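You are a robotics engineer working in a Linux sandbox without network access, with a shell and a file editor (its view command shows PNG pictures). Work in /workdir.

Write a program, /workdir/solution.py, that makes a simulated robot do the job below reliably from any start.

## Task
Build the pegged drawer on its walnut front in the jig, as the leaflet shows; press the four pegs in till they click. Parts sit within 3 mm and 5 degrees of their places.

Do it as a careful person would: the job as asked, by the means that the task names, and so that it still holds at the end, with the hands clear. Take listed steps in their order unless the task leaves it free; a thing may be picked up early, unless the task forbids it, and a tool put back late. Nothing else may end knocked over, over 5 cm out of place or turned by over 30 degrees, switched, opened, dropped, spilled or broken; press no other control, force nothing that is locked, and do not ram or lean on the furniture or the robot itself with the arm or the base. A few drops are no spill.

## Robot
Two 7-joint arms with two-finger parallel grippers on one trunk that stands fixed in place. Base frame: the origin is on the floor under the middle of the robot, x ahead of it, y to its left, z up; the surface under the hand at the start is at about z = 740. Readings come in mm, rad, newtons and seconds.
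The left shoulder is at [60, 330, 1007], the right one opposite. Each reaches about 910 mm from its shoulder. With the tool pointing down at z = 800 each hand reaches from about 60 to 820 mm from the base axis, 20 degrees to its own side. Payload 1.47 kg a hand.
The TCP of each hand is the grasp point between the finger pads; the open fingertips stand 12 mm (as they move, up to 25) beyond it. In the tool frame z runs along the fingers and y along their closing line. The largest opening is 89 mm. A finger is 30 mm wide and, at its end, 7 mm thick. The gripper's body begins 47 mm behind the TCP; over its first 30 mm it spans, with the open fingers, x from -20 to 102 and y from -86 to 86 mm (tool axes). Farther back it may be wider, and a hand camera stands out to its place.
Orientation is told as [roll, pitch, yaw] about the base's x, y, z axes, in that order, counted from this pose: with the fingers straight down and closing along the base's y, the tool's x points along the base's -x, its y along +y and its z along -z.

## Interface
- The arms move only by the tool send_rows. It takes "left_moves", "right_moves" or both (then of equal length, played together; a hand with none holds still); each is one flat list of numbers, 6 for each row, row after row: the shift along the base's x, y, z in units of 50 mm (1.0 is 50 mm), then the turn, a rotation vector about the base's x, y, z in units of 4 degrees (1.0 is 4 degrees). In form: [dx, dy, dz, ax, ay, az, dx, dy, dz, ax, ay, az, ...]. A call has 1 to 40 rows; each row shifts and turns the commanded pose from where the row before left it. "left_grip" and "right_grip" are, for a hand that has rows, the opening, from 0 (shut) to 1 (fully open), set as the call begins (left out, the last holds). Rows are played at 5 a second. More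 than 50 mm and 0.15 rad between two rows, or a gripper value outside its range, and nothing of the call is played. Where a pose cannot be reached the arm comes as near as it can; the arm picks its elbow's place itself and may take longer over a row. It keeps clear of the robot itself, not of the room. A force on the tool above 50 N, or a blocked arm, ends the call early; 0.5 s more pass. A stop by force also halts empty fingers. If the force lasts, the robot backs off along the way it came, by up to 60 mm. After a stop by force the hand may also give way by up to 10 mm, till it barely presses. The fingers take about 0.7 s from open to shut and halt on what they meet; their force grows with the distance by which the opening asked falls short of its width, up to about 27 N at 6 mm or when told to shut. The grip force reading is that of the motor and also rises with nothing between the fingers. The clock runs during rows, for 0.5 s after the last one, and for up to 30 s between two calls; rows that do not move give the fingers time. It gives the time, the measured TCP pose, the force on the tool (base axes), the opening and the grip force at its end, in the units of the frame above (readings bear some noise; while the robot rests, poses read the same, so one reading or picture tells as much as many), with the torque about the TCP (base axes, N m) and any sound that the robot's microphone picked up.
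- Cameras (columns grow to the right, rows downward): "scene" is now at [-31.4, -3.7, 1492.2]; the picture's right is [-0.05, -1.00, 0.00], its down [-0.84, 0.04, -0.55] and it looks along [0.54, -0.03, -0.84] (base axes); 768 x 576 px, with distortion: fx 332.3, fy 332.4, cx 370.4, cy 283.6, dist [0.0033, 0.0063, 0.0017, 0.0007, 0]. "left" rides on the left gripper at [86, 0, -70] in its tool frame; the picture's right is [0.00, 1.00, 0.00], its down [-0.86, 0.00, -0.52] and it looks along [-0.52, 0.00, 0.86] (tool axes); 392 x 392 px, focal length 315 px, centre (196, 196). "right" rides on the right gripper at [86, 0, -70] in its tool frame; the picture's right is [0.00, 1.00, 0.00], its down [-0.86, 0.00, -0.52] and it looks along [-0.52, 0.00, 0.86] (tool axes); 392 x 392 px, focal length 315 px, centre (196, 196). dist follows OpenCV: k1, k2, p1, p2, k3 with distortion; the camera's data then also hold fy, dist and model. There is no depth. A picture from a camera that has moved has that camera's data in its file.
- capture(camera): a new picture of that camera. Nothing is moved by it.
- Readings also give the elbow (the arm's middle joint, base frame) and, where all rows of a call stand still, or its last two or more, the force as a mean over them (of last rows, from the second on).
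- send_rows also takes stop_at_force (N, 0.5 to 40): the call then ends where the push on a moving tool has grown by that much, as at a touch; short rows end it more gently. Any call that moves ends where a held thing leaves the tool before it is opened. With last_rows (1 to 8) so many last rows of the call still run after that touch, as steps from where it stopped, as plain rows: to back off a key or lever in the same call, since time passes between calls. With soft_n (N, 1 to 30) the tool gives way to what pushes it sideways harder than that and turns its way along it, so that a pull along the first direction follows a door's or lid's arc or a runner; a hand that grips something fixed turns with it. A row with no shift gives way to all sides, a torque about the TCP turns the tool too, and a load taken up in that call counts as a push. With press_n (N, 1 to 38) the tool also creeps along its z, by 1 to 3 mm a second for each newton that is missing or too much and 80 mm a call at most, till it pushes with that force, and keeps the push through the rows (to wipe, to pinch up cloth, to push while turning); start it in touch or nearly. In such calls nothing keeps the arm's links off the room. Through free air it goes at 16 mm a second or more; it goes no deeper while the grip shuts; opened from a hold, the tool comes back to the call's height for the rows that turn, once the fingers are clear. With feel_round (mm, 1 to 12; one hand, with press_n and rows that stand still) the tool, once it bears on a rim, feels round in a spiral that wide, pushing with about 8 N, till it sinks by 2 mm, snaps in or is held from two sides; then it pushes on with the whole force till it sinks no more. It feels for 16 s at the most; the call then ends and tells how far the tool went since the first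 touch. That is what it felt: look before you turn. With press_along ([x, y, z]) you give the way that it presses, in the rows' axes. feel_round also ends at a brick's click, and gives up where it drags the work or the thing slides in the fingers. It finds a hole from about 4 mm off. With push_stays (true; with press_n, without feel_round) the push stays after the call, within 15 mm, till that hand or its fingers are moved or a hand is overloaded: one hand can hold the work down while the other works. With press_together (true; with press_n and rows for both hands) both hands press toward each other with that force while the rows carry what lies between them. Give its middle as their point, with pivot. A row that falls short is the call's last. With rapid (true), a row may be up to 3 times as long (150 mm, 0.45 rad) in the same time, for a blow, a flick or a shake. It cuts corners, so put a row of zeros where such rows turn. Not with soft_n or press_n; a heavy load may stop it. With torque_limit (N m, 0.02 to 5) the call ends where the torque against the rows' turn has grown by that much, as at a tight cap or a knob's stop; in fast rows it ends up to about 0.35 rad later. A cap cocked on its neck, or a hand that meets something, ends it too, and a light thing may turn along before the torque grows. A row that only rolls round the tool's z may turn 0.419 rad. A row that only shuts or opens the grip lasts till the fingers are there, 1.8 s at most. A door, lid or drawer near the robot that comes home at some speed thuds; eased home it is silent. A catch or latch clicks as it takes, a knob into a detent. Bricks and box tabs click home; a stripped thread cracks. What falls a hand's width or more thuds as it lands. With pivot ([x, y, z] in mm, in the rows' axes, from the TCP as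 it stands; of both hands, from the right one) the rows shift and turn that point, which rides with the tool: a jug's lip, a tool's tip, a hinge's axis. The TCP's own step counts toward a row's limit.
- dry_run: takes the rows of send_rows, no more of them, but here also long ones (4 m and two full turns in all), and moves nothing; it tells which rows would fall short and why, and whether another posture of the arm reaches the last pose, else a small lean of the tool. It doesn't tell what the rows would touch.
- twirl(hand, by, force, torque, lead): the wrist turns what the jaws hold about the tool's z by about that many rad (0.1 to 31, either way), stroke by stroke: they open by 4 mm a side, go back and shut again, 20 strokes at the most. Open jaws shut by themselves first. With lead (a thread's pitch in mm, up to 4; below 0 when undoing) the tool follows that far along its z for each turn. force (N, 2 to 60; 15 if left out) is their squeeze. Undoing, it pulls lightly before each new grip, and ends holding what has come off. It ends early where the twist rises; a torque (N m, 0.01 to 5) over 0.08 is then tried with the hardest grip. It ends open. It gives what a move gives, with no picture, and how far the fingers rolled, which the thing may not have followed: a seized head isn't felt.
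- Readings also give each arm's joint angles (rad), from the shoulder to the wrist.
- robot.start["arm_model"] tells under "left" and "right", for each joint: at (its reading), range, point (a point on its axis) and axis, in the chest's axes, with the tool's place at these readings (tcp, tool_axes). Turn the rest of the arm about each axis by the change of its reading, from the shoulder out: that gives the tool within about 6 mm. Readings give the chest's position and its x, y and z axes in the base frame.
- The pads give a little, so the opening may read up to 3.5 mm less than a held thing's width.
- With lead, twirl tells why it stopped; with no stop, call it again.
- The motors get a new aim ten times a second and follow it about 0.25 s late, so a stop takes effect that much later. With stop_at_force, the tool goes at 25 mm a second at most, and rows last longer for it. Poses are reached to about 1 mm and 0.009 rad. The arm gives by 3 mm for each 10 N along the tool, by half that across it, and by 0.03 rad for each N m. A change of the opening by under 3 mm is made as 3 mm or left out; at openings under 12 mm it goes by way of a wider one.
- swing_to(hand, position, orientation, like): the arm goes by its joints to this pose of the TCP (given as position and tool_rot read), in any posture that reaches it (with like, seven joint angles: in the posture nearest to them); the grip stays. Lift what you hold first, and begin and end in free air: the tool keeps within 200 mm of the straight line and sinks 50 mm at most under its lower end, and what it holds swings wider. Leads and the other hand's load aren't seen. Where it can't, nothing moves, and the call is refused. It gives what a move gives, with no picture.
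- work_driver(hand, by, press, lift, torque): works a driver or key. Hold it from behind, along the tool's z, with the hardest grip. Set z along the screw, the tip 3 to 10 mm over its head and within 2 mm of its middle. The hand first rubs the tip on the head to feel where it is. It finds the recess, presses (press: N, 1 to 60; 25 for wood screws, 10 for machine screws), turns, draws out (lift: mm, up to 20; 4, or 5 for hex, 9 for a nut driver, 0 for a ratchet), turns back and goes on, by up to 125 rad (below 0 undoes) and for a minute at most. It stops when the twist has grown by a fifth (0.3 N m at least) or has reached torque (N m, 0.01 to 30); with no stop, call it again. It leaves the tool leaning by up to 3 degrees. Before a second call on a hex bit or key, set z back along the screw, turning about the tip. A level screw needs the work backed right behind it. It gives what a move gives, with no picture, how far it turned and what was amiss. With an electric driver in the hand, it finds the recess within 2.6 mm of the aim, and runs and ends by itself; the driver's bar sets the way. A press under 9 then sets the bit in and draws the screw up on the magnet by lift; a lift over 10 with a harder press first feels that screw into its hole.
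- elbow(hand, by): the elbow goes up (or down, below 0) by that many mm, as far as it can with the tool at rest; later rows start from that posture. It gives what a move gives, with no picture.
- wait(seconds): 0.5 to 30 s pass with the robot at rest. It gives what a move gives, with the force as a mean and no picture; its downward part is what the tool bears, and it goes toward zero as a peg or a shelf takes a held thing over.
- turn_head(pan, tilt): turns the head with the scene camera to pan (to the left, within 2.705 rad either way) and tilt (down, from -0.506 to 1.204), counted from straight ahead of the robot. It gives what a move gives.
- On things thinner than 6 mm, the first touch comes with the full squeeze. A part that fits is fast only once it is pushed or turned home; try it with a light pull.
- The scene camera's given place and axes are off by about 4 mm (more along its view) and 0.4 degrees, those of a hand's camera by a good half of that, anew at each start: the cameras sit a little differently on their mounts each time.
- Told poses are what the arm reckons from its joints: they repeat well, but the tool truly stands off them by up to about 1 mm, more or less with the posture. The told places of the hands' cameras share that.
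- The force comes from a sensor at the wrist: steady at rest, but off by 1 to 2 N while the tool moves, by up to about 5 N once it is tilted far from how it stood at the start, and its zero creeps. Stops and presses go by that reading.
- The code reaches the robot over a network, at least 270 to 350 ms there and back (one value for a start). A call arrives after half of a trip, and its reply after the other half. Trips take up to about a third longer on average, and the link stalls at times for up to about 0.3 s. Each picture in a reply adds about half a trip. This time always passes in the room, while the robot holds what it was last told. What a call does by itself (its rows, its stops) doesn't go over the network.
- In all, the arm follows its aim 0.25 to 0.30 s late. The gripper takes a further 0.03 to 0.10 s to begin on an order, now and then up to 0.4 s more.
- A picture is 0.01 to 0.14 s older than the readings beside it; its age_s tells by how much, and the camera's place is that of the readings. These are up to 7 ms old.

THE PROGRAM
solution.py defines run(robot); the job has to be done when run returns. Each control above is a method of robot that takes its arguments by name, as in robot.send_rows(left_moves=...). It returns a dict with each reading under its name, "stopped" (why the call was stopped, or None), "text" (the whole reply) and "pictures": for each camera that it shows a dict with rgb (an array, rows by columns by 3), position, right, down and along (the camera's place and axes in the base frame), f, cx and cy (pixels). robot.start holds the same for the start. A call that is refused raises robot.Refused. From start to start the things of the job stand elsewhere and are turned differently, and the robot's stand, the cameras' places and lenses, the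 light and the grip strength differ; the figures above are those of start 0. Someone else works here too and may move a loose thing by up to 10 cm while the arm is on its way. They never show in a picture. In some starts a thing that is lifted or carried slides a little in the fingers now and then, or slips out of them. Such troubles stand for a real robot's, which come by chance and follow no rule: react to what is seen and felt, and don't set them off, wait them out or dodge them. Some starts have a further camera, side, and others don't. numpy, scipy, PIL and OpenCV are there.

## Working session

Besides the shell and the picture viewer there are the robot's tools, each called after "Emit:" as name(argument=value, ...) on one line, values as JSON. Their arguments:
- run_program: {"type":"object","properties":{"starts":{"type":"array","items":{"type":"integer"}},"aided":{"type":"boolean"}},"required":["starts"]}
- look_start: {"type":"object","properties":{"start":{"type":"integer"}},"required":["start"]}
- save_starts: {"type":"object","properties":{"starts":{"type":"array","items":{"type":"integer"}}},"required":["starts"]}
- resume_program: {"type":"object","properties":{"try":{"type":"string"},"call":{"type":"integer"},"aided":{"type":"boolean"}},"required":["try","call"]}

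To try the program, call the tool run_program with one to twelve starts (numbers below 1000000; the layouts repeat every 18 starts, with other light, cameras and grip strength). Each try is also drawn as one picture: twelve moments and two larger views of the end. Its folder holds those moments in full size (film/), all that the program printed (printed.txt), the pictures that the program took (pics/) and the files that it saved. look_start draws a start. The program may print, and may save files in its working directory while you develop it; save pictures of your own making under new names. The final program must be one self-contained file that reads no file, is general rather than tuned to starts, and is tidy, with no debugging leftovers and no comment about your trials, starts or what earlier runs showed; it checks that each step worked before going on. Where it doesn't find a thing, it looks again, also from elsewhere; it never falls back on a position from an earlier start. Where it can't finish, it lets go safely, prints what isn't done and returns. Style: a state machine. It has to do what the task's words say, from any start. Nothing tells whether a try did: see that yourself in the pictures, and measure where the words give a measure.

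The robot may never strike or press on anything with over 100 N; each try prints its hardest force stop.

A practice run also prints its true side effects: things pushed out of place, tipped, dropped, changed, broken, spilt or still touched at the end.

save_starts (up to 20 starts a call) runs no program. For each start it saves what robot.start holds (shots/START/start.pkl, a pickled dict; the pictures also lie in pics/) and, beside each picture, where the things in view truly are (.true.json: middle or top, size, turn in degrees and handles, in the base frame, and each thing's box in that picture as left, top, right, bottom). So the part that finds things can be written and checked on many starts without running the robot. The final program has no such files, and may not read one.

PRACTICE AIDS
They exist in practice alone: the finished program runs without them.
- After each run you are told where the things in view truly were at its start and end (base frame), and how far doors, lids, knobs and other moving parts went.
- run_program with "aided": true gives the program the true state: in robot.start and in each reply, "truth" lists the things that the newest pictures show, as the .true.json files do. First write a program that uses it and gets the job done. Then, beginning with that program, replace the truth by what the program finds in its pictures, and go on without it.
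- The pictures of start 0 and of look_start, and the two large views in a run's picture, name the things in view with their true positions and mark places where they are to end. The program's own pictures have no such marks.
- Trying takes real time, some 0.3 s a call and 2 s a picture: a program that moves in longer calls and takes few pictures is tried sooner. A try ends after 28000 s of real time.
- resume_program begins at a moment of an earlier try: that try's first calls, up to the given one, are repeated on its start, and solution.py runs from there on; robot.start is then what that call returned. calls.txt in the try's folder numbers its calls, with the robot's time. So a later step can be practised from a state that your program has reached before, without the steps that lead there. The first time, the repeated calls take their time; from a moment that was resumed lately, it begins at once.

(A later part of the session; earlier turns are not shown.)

```bash
cd /workdir && cat src/c_finding.py; cat dev/lib.py; cat dev/log.sh; cat dev/build.py; ls dev tmp | head -100
```

```text
# ---------------------------------------------------------------- finding things by colour

# log(red / green) and log(blue / green), each less that of the table's green mat
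COLOURS = {'mat': (0, 0), 'grey': (0.2, 0.13), 'maple': (0.32, -0.11), 'walnut': (0.55, -0.11), 'red': (1.2, 0)}
UNSEEN = 0.5


def colour_maps(view):
    """For each colour, how well each pixel matches it, from 0 to 1."""
    if view.colours is None:
        red, green, blue = np.log(cv2.GaussianBlur(view.image, (0, 0), 0.7) + 4).transpose(2, 0, 1)
        tones = np.stack([red - green, blue - green, green], -1)
        lit = tones[(green > 3.9) & (green < 5.4)]
        greenness = -np.maximum(lit[:, 0], lit[:, 1]) - lit[:, :2].mean(1)
        mat = np.median(lit[greenness > 0.75 * np.percentile(greenness, 96)], axis=0)
        tones -= mat
        misses = {name: norm(tones[..., :2] - colour) for name, colour in COLOURS.items()}
        darkness = np.clip(-tones[..., 2] / 0.6, 0, 1) * (tones[..., 1] > -0.1)
        misses['maple'] += 0.12 * darkness
        weights = {name: np.exp(-miss / 0.03) for name, miss in misses.items()}
        bright = np.clip((tones[..., 2] + 2.3) / 0.6, 0, 1)
        weights['walnut'] *= ~grown((misses['red'] < 0.4) & (red > 4.2), 4)
        total = sum(weights.values()) + np.exp(-0.25 / 0.03)
        weights['peg'] = weights['walnut'] + 0.8 * weights['maple'] + 0.6 * weights['grey']     # from afar a peg's colour blurs
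        view.colours = {name: np.float32(bright * weight / total) for name, weight in weights.items()}
        overexposed = red > np.log(250)
        view.colours['grey'][overexposed] = 1
        view.colours['maple'][overexposed] = np.where(blue[overexposed] < np.log(240), 1, UNSEEN)
    return view.colours


def likeness(view, colour):
    """For each pixel, from 1 where it has the colour to -1 where it has another; 0 where that is not clear."""
    maps = colour_maps(view)
    return np.clip(2 * maps[colour] - sum(maps[name] for name in COLOURS), -1, 1)


def patches(view, body, others=()):
    """Points spread over the faces of the body that the view shows, a little in from its outline."""
    shape = body.shape
    surface, middle = shape.skin(body.size() / 22), (shape.low + shape.high) / 2
    inner = middle + (surface - middle) * (1 - 3.5 / (shape.high - shape.low))
    shown = view.shows(body.pose(surface), [body, *(other for other in others if other is not body)])
    return body.pose(inner[shown & shape.solid(inner)])


def colouring(views, body, others=()):
    """The shares of the body's visible faces that have its colour in the pictures, and that have another one."""
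    found = np.concatenate([sample(likeness(view, body.shape.colour), view.project(patches(view, body, others))) for view in views])
    return (np.mean(found > 0.3), np.mean(found < -0.3)) if len(found) else (0.0, 0.0)


def silhouette(view, body):
    """The pixels that the box round a body takes up."""
    mask = np.zeros(view.image.shape[:2], np.uint8)
    points = body.pose(lattice(body.shape.low, body.shape.high, 40))
    points = points[view.pose.local(points)[:, 2] > 15]
    if len(points) > 2:
        cv2.fillConvexPoly(mask, cv2.convexHull(np.int32(view.project(points).round())), 1)
    return mask > 0


def grown(mask, pixels):
    return cv2.dilate(np.uint8(mask), np.ones((2 * pixels + 1,) * 2)) > 0


def table_extent(view):
    """The least and the greatest x and y of the mat."""
    mat = cv2.morphologyEx(np.uint8(colour_maps(view)['mat'] > 0.9), cv2.MORPH_OPEN, np.ones((5, 5)))
    _, labels, stats, _ = cv2.connectedComponentsWithStats(mat)
    rows, columns = np.nonzero(labels == 1 + stats[1:, cv2.CC_STAT_AREA].argmax())
    return np.percentile(view.land(np.stack([columns, rows], 1), TABLE)[:, :2], (0.05, 99.95), axis=0)


def grid(low, high, step):
    """Places on the table between two corners."""
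    return np.stack(np.meshgrid(*(np.arange(a, b, step) for a, b in zip(low[:2], high[:2])), TABLE), -1).reshape(-1, 3)


def spot(view, pieces, yaws, spots, known=(), rim=9.0):
    """The best pose on the table for a thing made of (shape, pose, colour) pieces, and its score from 0 to 1.

    The score tells how well the pieces have their colours, and the table round the first piece has the mat's.
    """
    hidden = grown(np.any([silhouette(view, body) for body in [*known, *view.screens]], axis=0), 1)
    maps = {name: np.where(hidden, np.float32(UNSEEN), image) for name, image in colour_maps(view).items()}
    samples = []
    for shape, pose, colour in pieces:
        points, middle = shape.skin(norm(shape.high - shape.low) / 14), (shape.low + shape.high) / 2
        samples.append((pose(points), pose(middle + (points - middle) * (1 - 3 / (shape.high - shape.low))), colour))
    surface, core, colour = samples[0]
    low, high = surface.min(0), surface.max(0)
    ring = lattice(low - rim, high + rim, norm(high - low) / 14)
    ring = ring[(ring[:, 2] == low[2] - rim) & ((ring[:, :2] <= low[:2] - rim) | (ring[:, :2] >= high[:2] + rim)).any(1)]
    samples.append((ring * (1, 1, 0), ring * (1, 1, 0), 'mat'))
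    probes = [(0, 0, high[2])] + [0.35 * (high - low)[:2].max() * level(way) + high[2] * Z for way in range(0, 360, 15)]
    spots = spots[view.frames(spots, -60)]
    spots = spots[sample(maps[colour] * ~hidden, view.project(spots[:, None] + probes)).max(1, initial=0) > 0.5]
    best = None, 0.0
    tiles = np.round(spots[:, :2] / 150)
    for tile, yaw in itertools.product(np.unique(tiles, axis=0), yaws):
        here = spots[(tiles == tile).all(1)]
        frame = placed(here.mean(0), yaw)
        eye = frame.local(view.pose.p)
        shares = {}
        for surface, inner, colour in samples:
            seen = np.all([shape.passage(pose.local(surface), pose.local(eye)) < 1 for shape, pose, _ in pieces], axis=0)
            if seen.any():
                points = here[:, None] + inner[seen][::seen.sum() // 60 + 1] @ frame.R.T
                shares.setdefault(colour, []).append(sample(maps[colour], view.project(points), outside=UNSEEN).mean(1))
        scores = np.prod([np.mean(share, axis=0) for share in shares.values()], axis=0) ** (1 / len(shares))
        here, scores = here[scores > max(best[1], 0.4)], scores[scores > max(best[1], 0.4)]
        for body in known if len(here) else ():
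            scores *= body.distance(here[:, None] + core @ frame.R.T).min(1) > -6
        if scores.max(initial=0) > best[1]:
            best = placed(here[scores.argmax()], yaw), scores.max()
    return best


SIDE_SLOTS = {way: Pose((0, 35 * way, 6)) for way in (1, -1)}
RACK_SLOTS = [Pose((0, y, 4)) for y in RACK_HOLES]
BOTTOM_SLOT = Pose((0, 0, 95))
LEAFLET_LEAN = Pose(R=turn(30 * Y))
LOOKS = {
    'jig': [(JIG, Pose(), 'maple'), (FRONT, Pose(30 * Z), 'walnut')] + [(bar, Pose(), 'grey') for bar in JIG_BARS],
    'bottom stand': [(BOTTOM_STAND, Pose(), 'grey'), (BOTTOM, BOTTOM_SLOT, 'maple')],
    'side stand': [(SIDE_STAND, Pose(), 'grey')] + [(SIDES[way], slot, 'maple') for way, slot in SIDE_SLOTS.items()],
    'leaflet': [(LEAFLET, LEAFLET_LEAN, 'grey')],
    'rack': [(RACK, Pose(), 'grey')] + [(PEG, slot, 'peg') for slot in RACK_SLOTS],
}


def crossing(shape, eye, rays):
    """How far from the eye the rays enter and leave the box round a shape."""
    rays = np.where(abs(rays) < 1e-9, 1e-9, rays)
    ends = (shape.low - eye) / rays, (shape.high - eye) / rays
    return np.minimum(*ends).max(-1), np.maximum(*ends).min(-1)


class Strays:
    """The pixels of a view that have a colour which none of the known bodies accounts for."""

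    def __init__(self, view, colour, known):
        self.view, self.tint = view, likeness(view, colour)
        rays, bodies, maps = view.ray(np.indices(view.size).T), [*known, *view.screens], colour_maps(view)
        self.depth, owners = np.full(self.tint.shape, 5000, np.float32), np.full(self.tint.shape, -1)
        for k, body in enumerate(bodies):
            area = silhouette(view, body)
            enter, leave = crossing(body.shape, body.pose.local(view.pose.p), rays[area] @ body.pose.R)
            first = (enter < leave) & (enter < self.depth[area])
            area[area] = first
            self.depth[area], owners[area] = enter[first], k
        stray = (maps[colour] > 0.5) & (owners >= 0)
        for k, body in enumerate(bodies):
            if body.shape.colour in (colour, None):
                stray &= ~grown(owners == k, 4)
            else:
                stray &= (owners != k) | (maps[body.shape.colour] < 0.5)
        note('mask', self, stray)
        self.rays, self.ends = rays[stray], view.pose.p + rays[stray] * self.depth[stray, None]
        self.labels = cv2.connectedComponents(np.uint8(grown(stray, 1)))[1][stray]
        self.areas = np.bincount(self.labels, self.depth[stray] ** 2 / view.focal.prod())

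    def blobs(self, shape):
        """The places of the patches that are large enough to be a part of that shape, the largest first."""
        least = 0.1 * np.sort(shape.high - shape.low)[1:].prod()
        return [self.ends[self.labels == k].mean(0) for k in np.argsort(-self.areas) if self.areas[k] > least]

    def toward(self, point, radius):
        """Some rays of the larger patches that pass within the radius of a point."""
        near = norm(np.cross(self.rays, point - self.view.pose.p)) < radius
        areas = self.areas[self.labels] * near
        rays = self.rays[areas > 0.15 * areas.max(initial=0)]
        return rays[::len(rays) // 100 + 1]


def cover(seen, shape, point, known):
    """The pose of a shape near a point that best covers the stray pixels of several views, and no others."""
    middle, size = (shape.low + shape.high) / 2, norm(shape.high - shape.low)
    core = (shape.skin(size / 10) - middle) * (1 - 2 / (shape.high - shape.low))
    bundles = [strays.toward(point, 0.7 * size + 15) for strays in seen]
    neighbours = [body for body in known if body.distance(point) < size + 20]

    def misfit(places, turns):
        points = places[:, None] + core @ turns.transpose(0, 2, 1)
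        gaps = np.min([body.distance(points) for body in neighbours], axis=0)
        cost = 2 * np.mean(gaps < -1.5, axis=1) + 0.02 * gaps.min(1).clip(0) + 0.3 * places[:, 2] / size
        for strays, rays in zip(seen, bundles):
            eye, pixels = strays.view.pose.p, strays.view.project(points)
            shown = norm(points - eye) < sample(strays.depth, pixels) + 3
            if size * strays.view.focal[0] > 30 * norm(point - eye):
                cost += 2 * np.mean(shown * -sample(strays.tint, pixels).clip(None, 0), axis=1)
            if len(rays):
                enter, leave = crossing(shape, (eye - places)[:, None] @ turns + middle, rays @ turns)
                cost += 1.5 * (1 - np.exp(10 * (leave - enter).clip(None, 0) / size).mean(1))
        return cost

    chance = np.random.default_rng(0)
    places, turns = point + chance.normal(0, size / 4, (3000, 3)), Rotation.random(3000, chance).as_matrix()
    for count, spread in zip(np.geomspace(60, 2, 30).astype(int), np.geomspace(0.3, 0.01, 30)):
        costs = misfit(places, turns).reshape(-1, 12)
        best = (12 * np.arange(len(costs)) + costs.argmin(1))[costs.min(1).argsort()[:count]]
        steps = chance.normal(0, spread, (len(best), 12, 6)) * chance.random((len(best), 12, 6)) * (np.arange(12) > 0)[:, None]
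        places = (places[best, None] + steps[..., :3] * size / 2).reshape(-1, 3)
        turns = np.repeat(turns[best], 12, axis=0) @ turn(steps[..., 3:].reshape(-1, 3) * 120)
    return Pose(places[0], turns[0]) @ Pose(-middle)


def rested(part):
    """The part's pose, turned the shortest way so that it lies or stands on the table."""
    R = part.pose.R
    axis = 2 if part.shape is PEG else abs(R[2]).argmax()
    wanted = np.sign(R[2, axis]) * Z
    if part.shape is PEG and abs(R[2, 2]) < 0.7:
        wanted = raised_direction(heading(R[:, 2]), PEG_SLOPE)
    pose = part.pose.turned(turn_between(R[:, axis], wanted), part.middle())
    return pose + (TABLE - pose(part.shape.skin(4))[:, 2].min()) * Z


def flips(part):
    """The poses in which the part takes up about the same room."""
    axes = part.pose.R.T[:1] if part.shape is PEG else part.pose.R.T
    return [part.pose] + [part.pose.turned(180 * axis, part.middle()) for axis in axes]
import sys,pickle,glob,json,os
exec(''.join(open(f).read() for f in sorted(glob.glob('/workdir/src/[a-z]_*.py'))))
np.set_printoptions(precision=2,suppress=True,linewidth=170)
def tool_of(read,h): return Pose(read[h+'_position'],Rotation.from_euler('xyz',read[h+'_tool_rot']).as_matrix()@np.diag([-1.,1,-1]))
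def mkview(d,mount=None):
    scr=[]
    for h in('left','right'):
        bx=gripper_boxes(d['read'][h+'_width'])
        scr+=[Body('g',Block(b),tool_of(d['read'],h)) for b in (bx[:-1] if h==d['cam'] else bx)]
    return View(d['pic'],mount,scr)
def draw(view,bodies,others=(),s=2,crop=None,gamma=0.75,flip=True):
    im=(255*(view.image[:,:,::-1]/255)**gamma).astype(np.uint8)
    im=cv2.resize(im,None,fx=s,fy=s,interpolation=cv2.INTER_CUBIC)
    for b in bodies:
        P,T=outline(view,b,list(bodies)+list(others))
        if not len(P): continue
        n,o,c=edge_offsets(view,P,T,1.5)
        for q,oo in zip(view.project(P),o):
            col=(255,0,0) if np.isnan(oo) else (0,255,0) if abs(oo)<0.5 else (0,0,255)
            cv2.circle(im,tuple(np.round(((q+0.5)*s-0.5)*16).astype(int)),10,col,-1,cv2.LINE_AA,4)
    if crop is not None:
        c,h=crop; c=(view.project(c)*s).astype(int); im=cv2.getRectSubPix(im,(2*h,2*h),tuple(map(float,c)))
    return im[::-1,::-1].copy() if flip and view.size[0]==392 else im
def tile(ims,cols,out='/workdir/tmp/m.png'):
    H=max(i.shape[0] for i in ims);W=max(i.shape[1] for i in ims)
    ims=[cv2.copyMakeBorder(i,0,H-i.shape[0],0,W-i.shape[1],0) for i in ims]
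    while len(ims)%cols: ims.append(ims[0]*0)
    cv2.imwrite(out,np.vstack([np.hstack(ims[i:i+cols]) for i in range(0,len(ims),cols)]))
def show(p): return np.r_[p.p,turn_of(p.R)]
def edge_stats(views,body,others=(),minn=12):
    """mean offset of each straight edge, as mm along the two axes across it (least squares over the views)"""
    acc={}
    for view in views:
        P,T=outline(view,body,others)
        if not len(P): continue
        n,o,c=edge_offsets(view,P,T,2)
        L=body.pose.local(P); Tl=T@body.pose.R
        pull=np.stack([((view.project(P+0.5*a)-view.project(P-0.5*a))*n).sum(1) for a in body.pose.R.T],1)
        for l,t,oo,g in zip(L,Tl,o,pull):
            k=np.argmax(abs(t))
            if abs(t[k])<0.9999 or np.isnan(oo): continue
            key=('xyz'[k],)+tuple(float(round(l[j],1)) for j in range(3) if j!=k)
            acc.setdefault(key,[]).append((np.delete(g,k),oo))
    for key,v in sorted(acc.items()):
        if len(v)<minn: continue
        A=np.array([a for a,_ in v]);b=np.array([a for _,a in v]); w=np.ones(len(b))
        for _ in range(4):
            x=np.linalg.solve(A.T*w@A+np.eye(2)*0.05*len(b),A.T*w@b); w=1/(1+((b-A@x)/0.4)**2)
        print(key,len(v),x,'rms %.2f'%np.median(abs(b-A@x)))
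def note(*a):
    if a[0]=='mask': a[1].mask=a[2]
SH={'front':FRONT,'left side':SIDES[1],'right side':SIDES[-1],'back':BACK,'bottom':BOTTOM,'peg':PEG,'side stand':SIDE_STAND,'bottom stand':BOTTOM_STAND,'rack':RACK,'leaflet':LEAFLET}
def lastrun(start): return sorted(glob.glob('/workdir/runs/*_start%d'%start))[-1]
def load(start): return pickle.load(open((lastrun(start) if isinstance(start,int) else start)+'/pics.pkl','rb'))
def _all(c): return [c.front, c.side_stand, c.bottom_stand, c.rack, c.leaflet, *c.parts()]
def _P(x): return x and Pose(*x)
def cell_of(d):
    class Rb: start=d['start']
    c=Cell(Rb()); c.reading=d['read']; c.extent=d['extent']; c.head_mount=_P(d['mounts'][2])
    for b,p in zip(_all(c),d['poses']): b.pose=_P(p)
    for m,l,mt in zip(c.arms,d['load'],d['mounts']):
        m.aim=m.pose(); m.mount=_P(mt)
        if l: m.load,m.grasp,m.load_width=_all(c)[l[0]],_P(l[1]),l[2]
    return c
def view_of(d,c=None):
    c=c or cell_of(d)
    if d['cam']=='scene': return View(d['pic'],c.head_mount,[b for a in c.arms for b in a.bodies()])
    a=c.arms[d['cam']=='right']; v=View(d['pic'],a.mount,a.hull()[:-1]+a.other().bodies())
    if d.get('slack') is not None: v.place(v.told,d['slack'])
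    return v
def stuck(start,i=-1):
    d=pickle.load(open((lastrun(start) if isinstance(start,int) else start)+'/stuck.pkl','rb'))[i]; c=cell_of(d)
    return c,c.arms[d['arm']=='right'],Pose(*d['goal'])
def why(arm,poses,surface=None):
    q=arm.joints(); obs=arm.obstacles(); surface=arm.surface() if surface is None else surface
    for p in poses:
        q=arm.chain.solve(p,q)
        if q is None: print(p.p,'no ik',arm.chain.spare(p)); return
        ce,ra=arm.chain.links(q)
        print(p.p,q,min((round((b.distance(p(surface))).min(),1),b.name) for b in obs),min((round((b.distance(ce)-ra).min(),1),b.name) for b in obs))
def cmap(v):
    m=colour_maps(v); pal={'mat':(0,120,0),'grey':(200,200,200),'maple':(0,220,255),'walnut':(0,60,190),'red':(255,0,255)}
    return np.uint8(sum(m[k][...,None]*np.array(c) for k,c in pal.items()).clip(0,255))
def pairs(P,kind=None):
    """indices (holder, watcher) of the in-hand measurements, with a flag for the first of a part"""
    out=[]; last=None
    for i,d in enumerate(P):
        if d['cam']=='scene': continue
        l=d['load'][d['cam']=='right']
        if l and (kind is None or kind(l[0])):
            w=i+1 if i+1<len(P) and P[i+1]['cam']!=d['cam'] and abs(P[i+1]['read']['clock']-d['read']['clock'])<0.01 else None
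            out.append((i,w,l[0]!=last)); last=l[0]
    return out
#!/bin/bash
# log.sh start [all|pattern]: the last log of that start
d=$(ls -d /workdir/runs/*_start$1 | tail -1); echo $d
if [ -z "$2" ]; then grep -v "^  " $d/log.txt; else grep -E "$2" $d/log.txt; fi | cut -c1-${W:-200} | sed 's/  */ /g; s/\[ /[/g'
"""build.py [final | extra files...]: join src/*.py into solution.py"""
import sys,glob,re
text=''.join(open(f).read() for f in sorted(glob.glob('/workdir/src/[a-z]_*.py')))
if sys.argv[1:]==['final']:
    text=''.join(l for l in text.splitlines(True) if not re.match(r'\s*note\(',l))
else:
    text+=''.join('\n\n'+open(f).read() for f in sys.argv[1:])+open('/workdir/dev/recorder.py').read()
compile(text,'solution.py','exec')
open('/workdir/solution.py','w').write(text)
print(len(text.splitlines()),'lines')
dev:
base.py
build.py
collect.py
crop.py
ed.py
geo.py
layout.py
lib.py
log.sh
mont.py
pic.py
recorder.py
truth.py
x_hull.py
x_scan.py
x_settle.py
x_touch.py

tmp:
a.png
a.py
b.png
c.png
d.png
e.py
e1.py
e2.py
e3.py
m.png
m.py
m0.png
m1.png
m2.png
o1
o2
o2.txt
p1.txt
p2.txt
prof
src_030
src_032b
t1.py
t2.py
t3.py
t4.py
t5.py
t6.py
t_blob.py
t_cm.py
t_col.py
t_cov.py
t_ex.py
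t_h2.py
t_hull.py
t_m2.py
t_meas.py
t_pc.py
t_plan.py
t_prof.py
t_sat.py
t_sh.py
t_st.py
t_st2.py
t_tone.py
t_watch.py
```

```bash
cd /workdir && cat dev/recorder.py dev/pic.py dev/crop.py; ls runs | tail -15; W=220 dev/log.sh 14 | tail -60
```

```text
import pickle as _pk, time as _tm
_LOG = {'pics': [], 't0': _tm.process_time()}
np.set_printoptions(precision=2, suppress=True, linewidth=200)
def _f(a):
    if isinstance(a, Pose): return str(np.r_[a.p, turn_of(a.R)])
    if isinstance(a, (float, np.floating)): return '%.2f' % a
    return str(a)
def show(p): return np.r_[p.p, turn_of(p.R)]
def _all(c): return [c.front, c.side_stand, c.bottom_stand, c.rack, c.leaflet, *c.parts()]
def _p(x): return x and (x.p, x.R)
def _state(cell):
    return dict(read={k: v for k, v in cell.reading.items() if k not in ('pictures', 'text', 'arm_model')}, start=cell.robot.start, extent=cell.extent,
        poses=[_p(b.pose) for b in _all(cell)], mounts=[_p(m.mount) for m in cell.arms] + [_p(cell.head_mount)],
        load=[(_all(cell).index(m.load), _p(m.grasp), m.load_width) if m.load else None for m in cell.arms])
def note(kind, *a):
    if kind == 'picture':
        cam, pic, cell = a
        _LOG['pics'].append(dict(cam=cam, pic=pic, **_state(cell)))
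        _LOG.setdefault('lines', []).append('  pic %d %s t=%.0f' % (len(_LOG['pics']) - 1, cam, cell.reading['clock']))
    elif kind == 'fitted':
        cell, views = a
        for v in views:
            for d in _LOG['pics'][-6:]:
                if np.array_equal(d['pic']['rgb'][200], v.image[200]): d.update(poses=_state(cell)['poses'], slack=v.slack)
    elif kind == 'mask': pass
    elif kind == 'stuck':
        arm, goal = a
        _LOG.setdefault('stuck', []).append(dict(arm=arm.name, goal=(goal.p, goal.R), **_state(arm.cell)))
        _LOG.setdefault('lines', []).append('stuck %s %s' % (arm.name, _f(goal)))
    elif kind in ('send', 'swing'):
        arm, st = a; r = arm.cell.reading; p = arm.pose(); tilt, yaw = tilt_and_yaw(p); _LOG['calls'] = _LOG.get('calls', 0) + 1
        _LOG.setdefault('lines', []).append('  %s %s t=%.1f p=%s tilt=%s yaw=%.1f F=%s w=%.1f q=%s %s %s' % (kind, arm.name[0], r['clock'], np.round(p.p, 1), np.round(tilt[:2], 1), yaw, arm.read('wrist_force'), arm.read('width'), np.round(arm.joints(), 1), (st or '')[:90], r.get('heard') or ''))
    else:
        _LOG.setdefault('lines', []).append(kind + ' ' + ' '.join(_f(x) for x in a))
_run = run
def run(robot):
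    try: _run(robot)
    finally:
        _pk.dump(_LOG['pics'], open('pics.pkl', 'wb'))
        _pk.dump(_LOG.get('stuck', []), open('stuck.pkl', 'wb'))
        open('log.txt', 'w').write('\n'.join(_LOG.get('lines', [])) + '\n')
        print('cpu %.0f s, %d pictures, %d moves' % (_tm.process_time() - _LOG['t0'], len(_LOG['pics']), _LOG.get('calls', 0)))
"""pic.py start i j k ... [s=scale] [raw] [cols=n]: pictures of the last run with the model as it stood at the next picture or stuck"""
exec(open('/workdir/dev/lib.py').read())
a=sys.argv[1:]; P=load(int(a[0]) if a[0].isdigit() else '/workdir/runs/'+a[0]); opt=dict(x.split('=') for x in a[1:] if '=' in x); ims=[]
for i in [int(x) for x in a[1:] if x.lstrip('-').isdigit()]:
    d=P[i]; c=cell_of(d); v=view_of(d,c); B=c.things()
    im=draw(v,[] if 'raw' in a else [b for b in B if b.name not in('arm base','prop','rail','jig','leaflet')],B,s=float(opt.get('s',1.5)))
    cv2.putText(im,'%d %s'%(i%len(P),d['cam']),(4,14),0,0.5,(255,255,255)); ims.append(im)
tile(ims,int(opt.get('cols',min(len(ims),2 if len(ims)<5 else 3))))
"""crop.py start body i j k ... [s=4] [h=190] [cols=]: close-ups about a part (index in _all, or 'load'), raw above and with the model below"""
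exec(open('/workdir/dev/lib.py').read())
a=sys.argv[1:]; P=load(int(a[0]) if a[0].isdigit() else '/workdir/runs/'+a[0]); opt=dict(x.split('=') for x in a[2:] if '=' in x); top=[]; low=[]
for i in [int(x) for x in a[2:] if x.lstrip('-').isdigit()]:
    d=P[i]; c=cell_of(d); v=view_of(d,c); B=c.things()
    b=[m.load for m in c.arms if m.load][0] if a[1]=='load' else _all(c)[int(a[1])]
    kw=dict(s=float(opt.get('s',4)),crop=(b.middle(),int(opt.get('h',150))),gamma=float(opt.get('g',0.55)))
    top.append(draw(v,[],B,**kw)); low.append(draw(v,[b],B,**kw))
    cv2.putText(top[-1],'%d %s'%(i%len(P),d['cam']),(4,14),0,0.5,(255,255,255))
tile(top+low,len(top))
032_start8
032_start9
033_start10
033_start11
033_start12
033_start13
033_start14
033_start15
033_start16
033_start17
033_start21
033_start5
033_start6
033_start9
034_start3
blob peg [487.2 167.35 740. ]
refit peg [451.14 178.85 743.43 34.12 76.84 7.62] 0.97 59
refit peg [451.13 178.85 743.44 34.12 76.85 7.63] 0.97 59
credible peg 0.97 59 1.00 0.00
refit peg [487.61 167.41 743.42 -102.17 -11.76 105.86] 0.78 64
refit peg [487.56 167.46 743.42 -102.17 -11.78 105.87] 0.75 64
credible peg 0.75 64 0.86 0.12
lies peg [20, 10]
lies [451.13 178.85 743.44 34.12 76.85 7.63]
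refit rack [479.48 80.24 740.02 0. -0. -0.06] 0.99 398
blob peg [489.53 166.73 740. ]
refit peg [454.81 180.1 743.29 -109.66 48.57 -133.2 ] 0.87 60
refit peg [454.84 180.11 743.26 -109.65 48.57 -133.2 ] 0.87 60
credible peg 0.87 60 1.00 0.00
refit peg [490.72 167.86 743.29 8.11 -84.92 -30.76] 0.39 64
refit peg [490.63 166.96 743.25 6.83 -85.16 -32.17] 0.49 63
credible peg 0.49 63 0.84 0.12
lies peg [19]
lies [454.84 180.11 743.26 -109.65 48.57 -133.2 ]
refit rack [479.13 80.3 740.03 0. -0. -0.08] 0.99 395
blob peg [521.47 189.55 740. ]
refit peg [491.33 209.06 743.45 47.48 69.36 -6.17] 0.98 58
refit peg [491.32 209.07 743.45 47.48 69.35 -6.17] 0.98 58
credible peg 0.98 58 1.00 0.00
refit peg [520.17 184.08 743.42 -93.75 12. 82.84] 0.58 67
refit peg [521.08 185.1 743.41 -95.52 7.39 87.13] 0.66 65
credible peg 0.66 65 0.88 0.12
lies peg [22, 6]
lies [491.32 209.07 743.45 47.48 69.35 -6.17]
plan peg left 10.09 [-19.58 -11.03 36.38 -136.21 -35.73 -85.11]
refit peg [491.26 209.29 743.48 6.84 87.99 -54.59] 0.75 59
refit peg [491.44 209.11 743.55 6.73 87.98 -54.48] 0.76 59
credible peg 0.76 59 0.99 0.01
measure peg [592.91 -90.14 953.94 0.25 0.78 -0.17] 2 in hand moved [-1.03 2.11 1.35 -0. 0.97 0.05]
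credible peg 0.76 129 0.78 0.12
measure peg [593.19 -92.47 934.77 0.51 0.61 -0.18] 1 in hand moved [0.08 -0.23 -0.07 0.26 -0.17 -0.01]
credible peg 0.75 118 0.80 0.11
measure peg [594.06 -92.07 930.04 -0.28 0.39 -0.09] 1 in hand moved [0.29 -0.26 0.45 -0.33 0.44 -0.01]
credible peg 0.64 115 0.85 0.07
enter peg [0.3 -0.38 -1.65] [-0.8, 0.4, 1.7]
measure peg [594.3 -92.03 934.99 -0.34 0.92 -0.11] 1 in hand moved [0.12 -0.05 -0.61 -0.05 0.41 -0.01]
credible peg 0.76 123 0.83 0.11
measure peg [593.24 -92. 928.13 0.13 0.56 -0.21] 1 in hand moved [-0.49 -0.15 0.26 -0.04 0.13 0. ]
credible peg 0.70 110 0.84 0.12
enter peg [-0.33 -0.4 -3.45] [0.0, 0.3, -0.9]
makes way right
pushed peg False -inf
TROUBLE the peg does not click home
in place peg [] [-0.01 -0.72 21.01 0.13 -0.15 0.01]
refit rack [479.14 80.44 740.03 0. -0. -0.07] 0.99 395
TROUBLE cannot find the peg
refit rack [479.22 80.41 740.03 0. -0. -0.06] 0.99 392
makes way right
TROUBLE cannot find the peg
refit rack [479.01 80.41 740.04 0. -0. -0.05] 0.99 398
TROUBLE cannot find the peg
refit rack [479.34 80.3 740.04 0. -0. -0.09] 0.99 398
TROUBLE cannot find the peg
refit rack [479.04 80.38 740.05 0. -0.01 -0.04] 1.00 402
TROUBLE cannot find the peg
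```

```bash
cd /workdir && grep -n "pic 9[0-9] \|pic 10[0-3] " runs/033_start14/log.txt | head -20; n=$(grep -n "pic 93 " runs/033_start14/log.txt | cut -d: -f1); sed -n "$n,+32p" runs/033_start14/log.txt | cut -c1-230; OMP_NUM_THREADS=1 python3 dev/pic.py 14 93 94 95 96 s=2
```

```text
490:  pic 90 left t=846
491:  pic 91 right t=846
496:  pic 92 left t=848
497:  pic 93 right t=848
502:  pic 94 left t=853
503:  pic 95 right t=853
526:  pic 96 left t=904
530:  pic 97 scene t=912
533:  pic 98 right t=920
537:  pic 99 right t=931
539:  pic 100 right t=937
541:  pic 101 right t=942
545:  pic 102 right t=950
548:  pic 103 left t=958
  pic 93 right t=848
measure peg [594.3  -92.03 934.99  -0.34   0.92  -0.11] 1 in hand moved [ 0.12 -0.05 -0.61 -0.05  0.41 -0.01]
credible peg 0.76 123 0.83 0.11
  send l t=851.3 p=[ 573.6 -104.4  968.7] tilt=[ 31.6 -57. ] yaw=-150.6 F=[0.0, 0.3, -0.8] w=12.8 q=[ 1.1  0.7 -0.2  1.4 -1.1  1.3  2. ]  
  send l t=852.6 p=[ 574.  -104.5  962.8] tilt=[ 31.6 -57. ] yaw=-150.6 F=[0.0, 0.3, -0.9] w=12.8 q=[ 1.1  0.7 -0.2  1.4 -1.1  1.3  2. ]  
  pic 94 left t=853
  pic 95 right t=853
measure peg [593.24 -92.   928.13   0.13   0.56  -0.21] 1 in hand moved [-0.49 -0.15  0.26 -0.04  0.13  0.  ]
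credible peg 0.70 110 0.84 0.12
enter peg [-0.33 -0.4  -3.45] [0.0, 0.3, -0.9]
  send l t=854.9 p=[ 574.  -104.8  959.1] tilt=[ 31.7 -57.4] yaw=-150.5 F=[-0.2, 0.4, 1.1] w=12.8 q=[ 1.1  0.7 -0.2  1.4 -1.1  1.3  2. ]  
  send l t=856.3 p=[ 574.  -104.5  958.7] tilt=[ 31.8 -57.4] yaw=-150.4 F=[0.5, -0.3, 1.6] w=25.7 q=[ 1.1  0.7 -0.2  1.4 -1.1  1.3  2. ]  
  send l t=858.2 p=[ 549.2 -118.3  971.2] tilt=[ 31.6 -57.5] yaw=-150.5 F=[0.2, 0.2, -0.9] w=25.7 q=[ 1.2  0.7 -0.2  1.4 -1.1  1.3  2. ]  
makes way right
  send r t=864.0 p=[ 623.3 -140.5 1070.5] tilt=[26.  14.9] yaw=179.9 F=[-0.1, 0.6, 0.2] w=88.7 q=[0.1 0.6 0.  0.9 0.5 1.8 0.2]  
  swing r t=867.5 p=[ 150.8 -709.8 1107.1] tilt=[0.1 0.3] yaw=100.2 F=[-0.4, 0.2, 0.1] w=88.7 q=[-1.3 -0.3 -0.   1.9 -0.   1.5  0.1]  
  send l t=870.3 p=[ 548.4  -48.6 1070.1] tilt=[ 14.6 -26.3] yaw=-150.3 F=[-0.1, -0.1, -1.2] w=25.7 q=[ 0.9  0.4 -0.   1.4 -0.5  1.3  1.5]  
  swing l t=872.2 p=[ 588.5  -79.4 1070. ] tilt=[ -0.1 -10. ] yaw=179.5 F=[-0.3, 0.5, -0.6] w=25.7 q=[ 0.7  0.7  0.   0.8 -0.1  1.5  0.7]  
  send l t=874.0 p=[ 604.2  -91.6 1004.1] tilt=[ 0.  -9.9] yaw=179.6 F=[-0.3, -0.1, -1.1] w=0.0 q=[ 0.7  0.7  0.   1.  -0.1  1.3  0.7]  
  send l t=877.5 p=[603.5 -91.4 962.7] tilt=[  0. -10.] yaw=179.6 F=[0.1, 0.2, -0.9] w=0.0 q=[ 0.7  0.7  0.   1.1 -0.1  1.2  0.7]  
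  send l t=879.3 p=[603.8 -91.5 992.9] tilt=[  0. -10.] yaw=179.6 F=[-0.4, 0.2, -1.1] w=0.0 q=[ 0.7  0.7  0.   1.  -0.1  1.3  0.7]  
pushed peg False -inf
TROUBLE the peg does not click home
  send l t=881.1 p=[ 603.8  -92.  1012.3] tilt=[  0. -10.] yaw=179.6 F=[-0.7, 0.3, -1.4] w=0.0 q=[ 0.7  0.7  0.   0.9 -0.1  1.4  0.7]  
  send l t=888.2 p=[ 588.3  -80.5 1070.1] tilt=[ -0.1 -10. ] yaw=179.6 F=[-0.1, 0.1, -1.0] w=0.0 q=[ 0.7  0.7  0.   0.8 -0.1  1.5  0.7]  
  swing l t=891.7 p=[ 149.5  710.2 1107.4] tilt=[ 0.1 -0. ] yaw=-100.2 F=[-0.4, 0.3, -0.8] w=0.0 q=[-1.3 -0.3 -0.   1.9 -0.   1.5  0.1]  
in place peg [] [-0.01 -0.72 21.01  0.13 -0.15  0.01]
  swing l t=901.3 p=[ 479.    79.5 1069.5] tilt=[0.2 0.1] yaw=-0.1 F=[-0.5, 0.2, -0.7] w=0.0 q=[ 0.2  0.   0.4  1.7 -0.   1.4 -2.6]  
  send l t=904.1 p=[478.8  79.5 881.1] tilt=[-0.3 -0.2] yaw=-0.0 F=[-0.2, 0.2, -0.5] w=88.7 q=[ 0.2  0.2  0.4  2.1 -0.1  0.9 -2.5]  
  pic 96 left t=904
refit rack [479.14  80.44 740.03   0.    -0.    -0.07] 0.99 395
  send l t=908.3 p=[ 478.9   79.7 1070.4] tilt=[-0.2 -0.2] yaw=0.1 F=[-0.1, 0.2, -0.7] w=88.7 q=[ 0.2  0.   0.4  1.7 -0.   1.4 -2.6]  
  swing l t=912.3 p=[ 149.4  709.9 1106.8] tilt=[-0.  -0.2] yaw=-99.9 F=[-0.2, 0.5, -0.6] w=88.7 q=[-1.3 -0.3 -0.   1.9 -0.   1.5  0.1]  
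```

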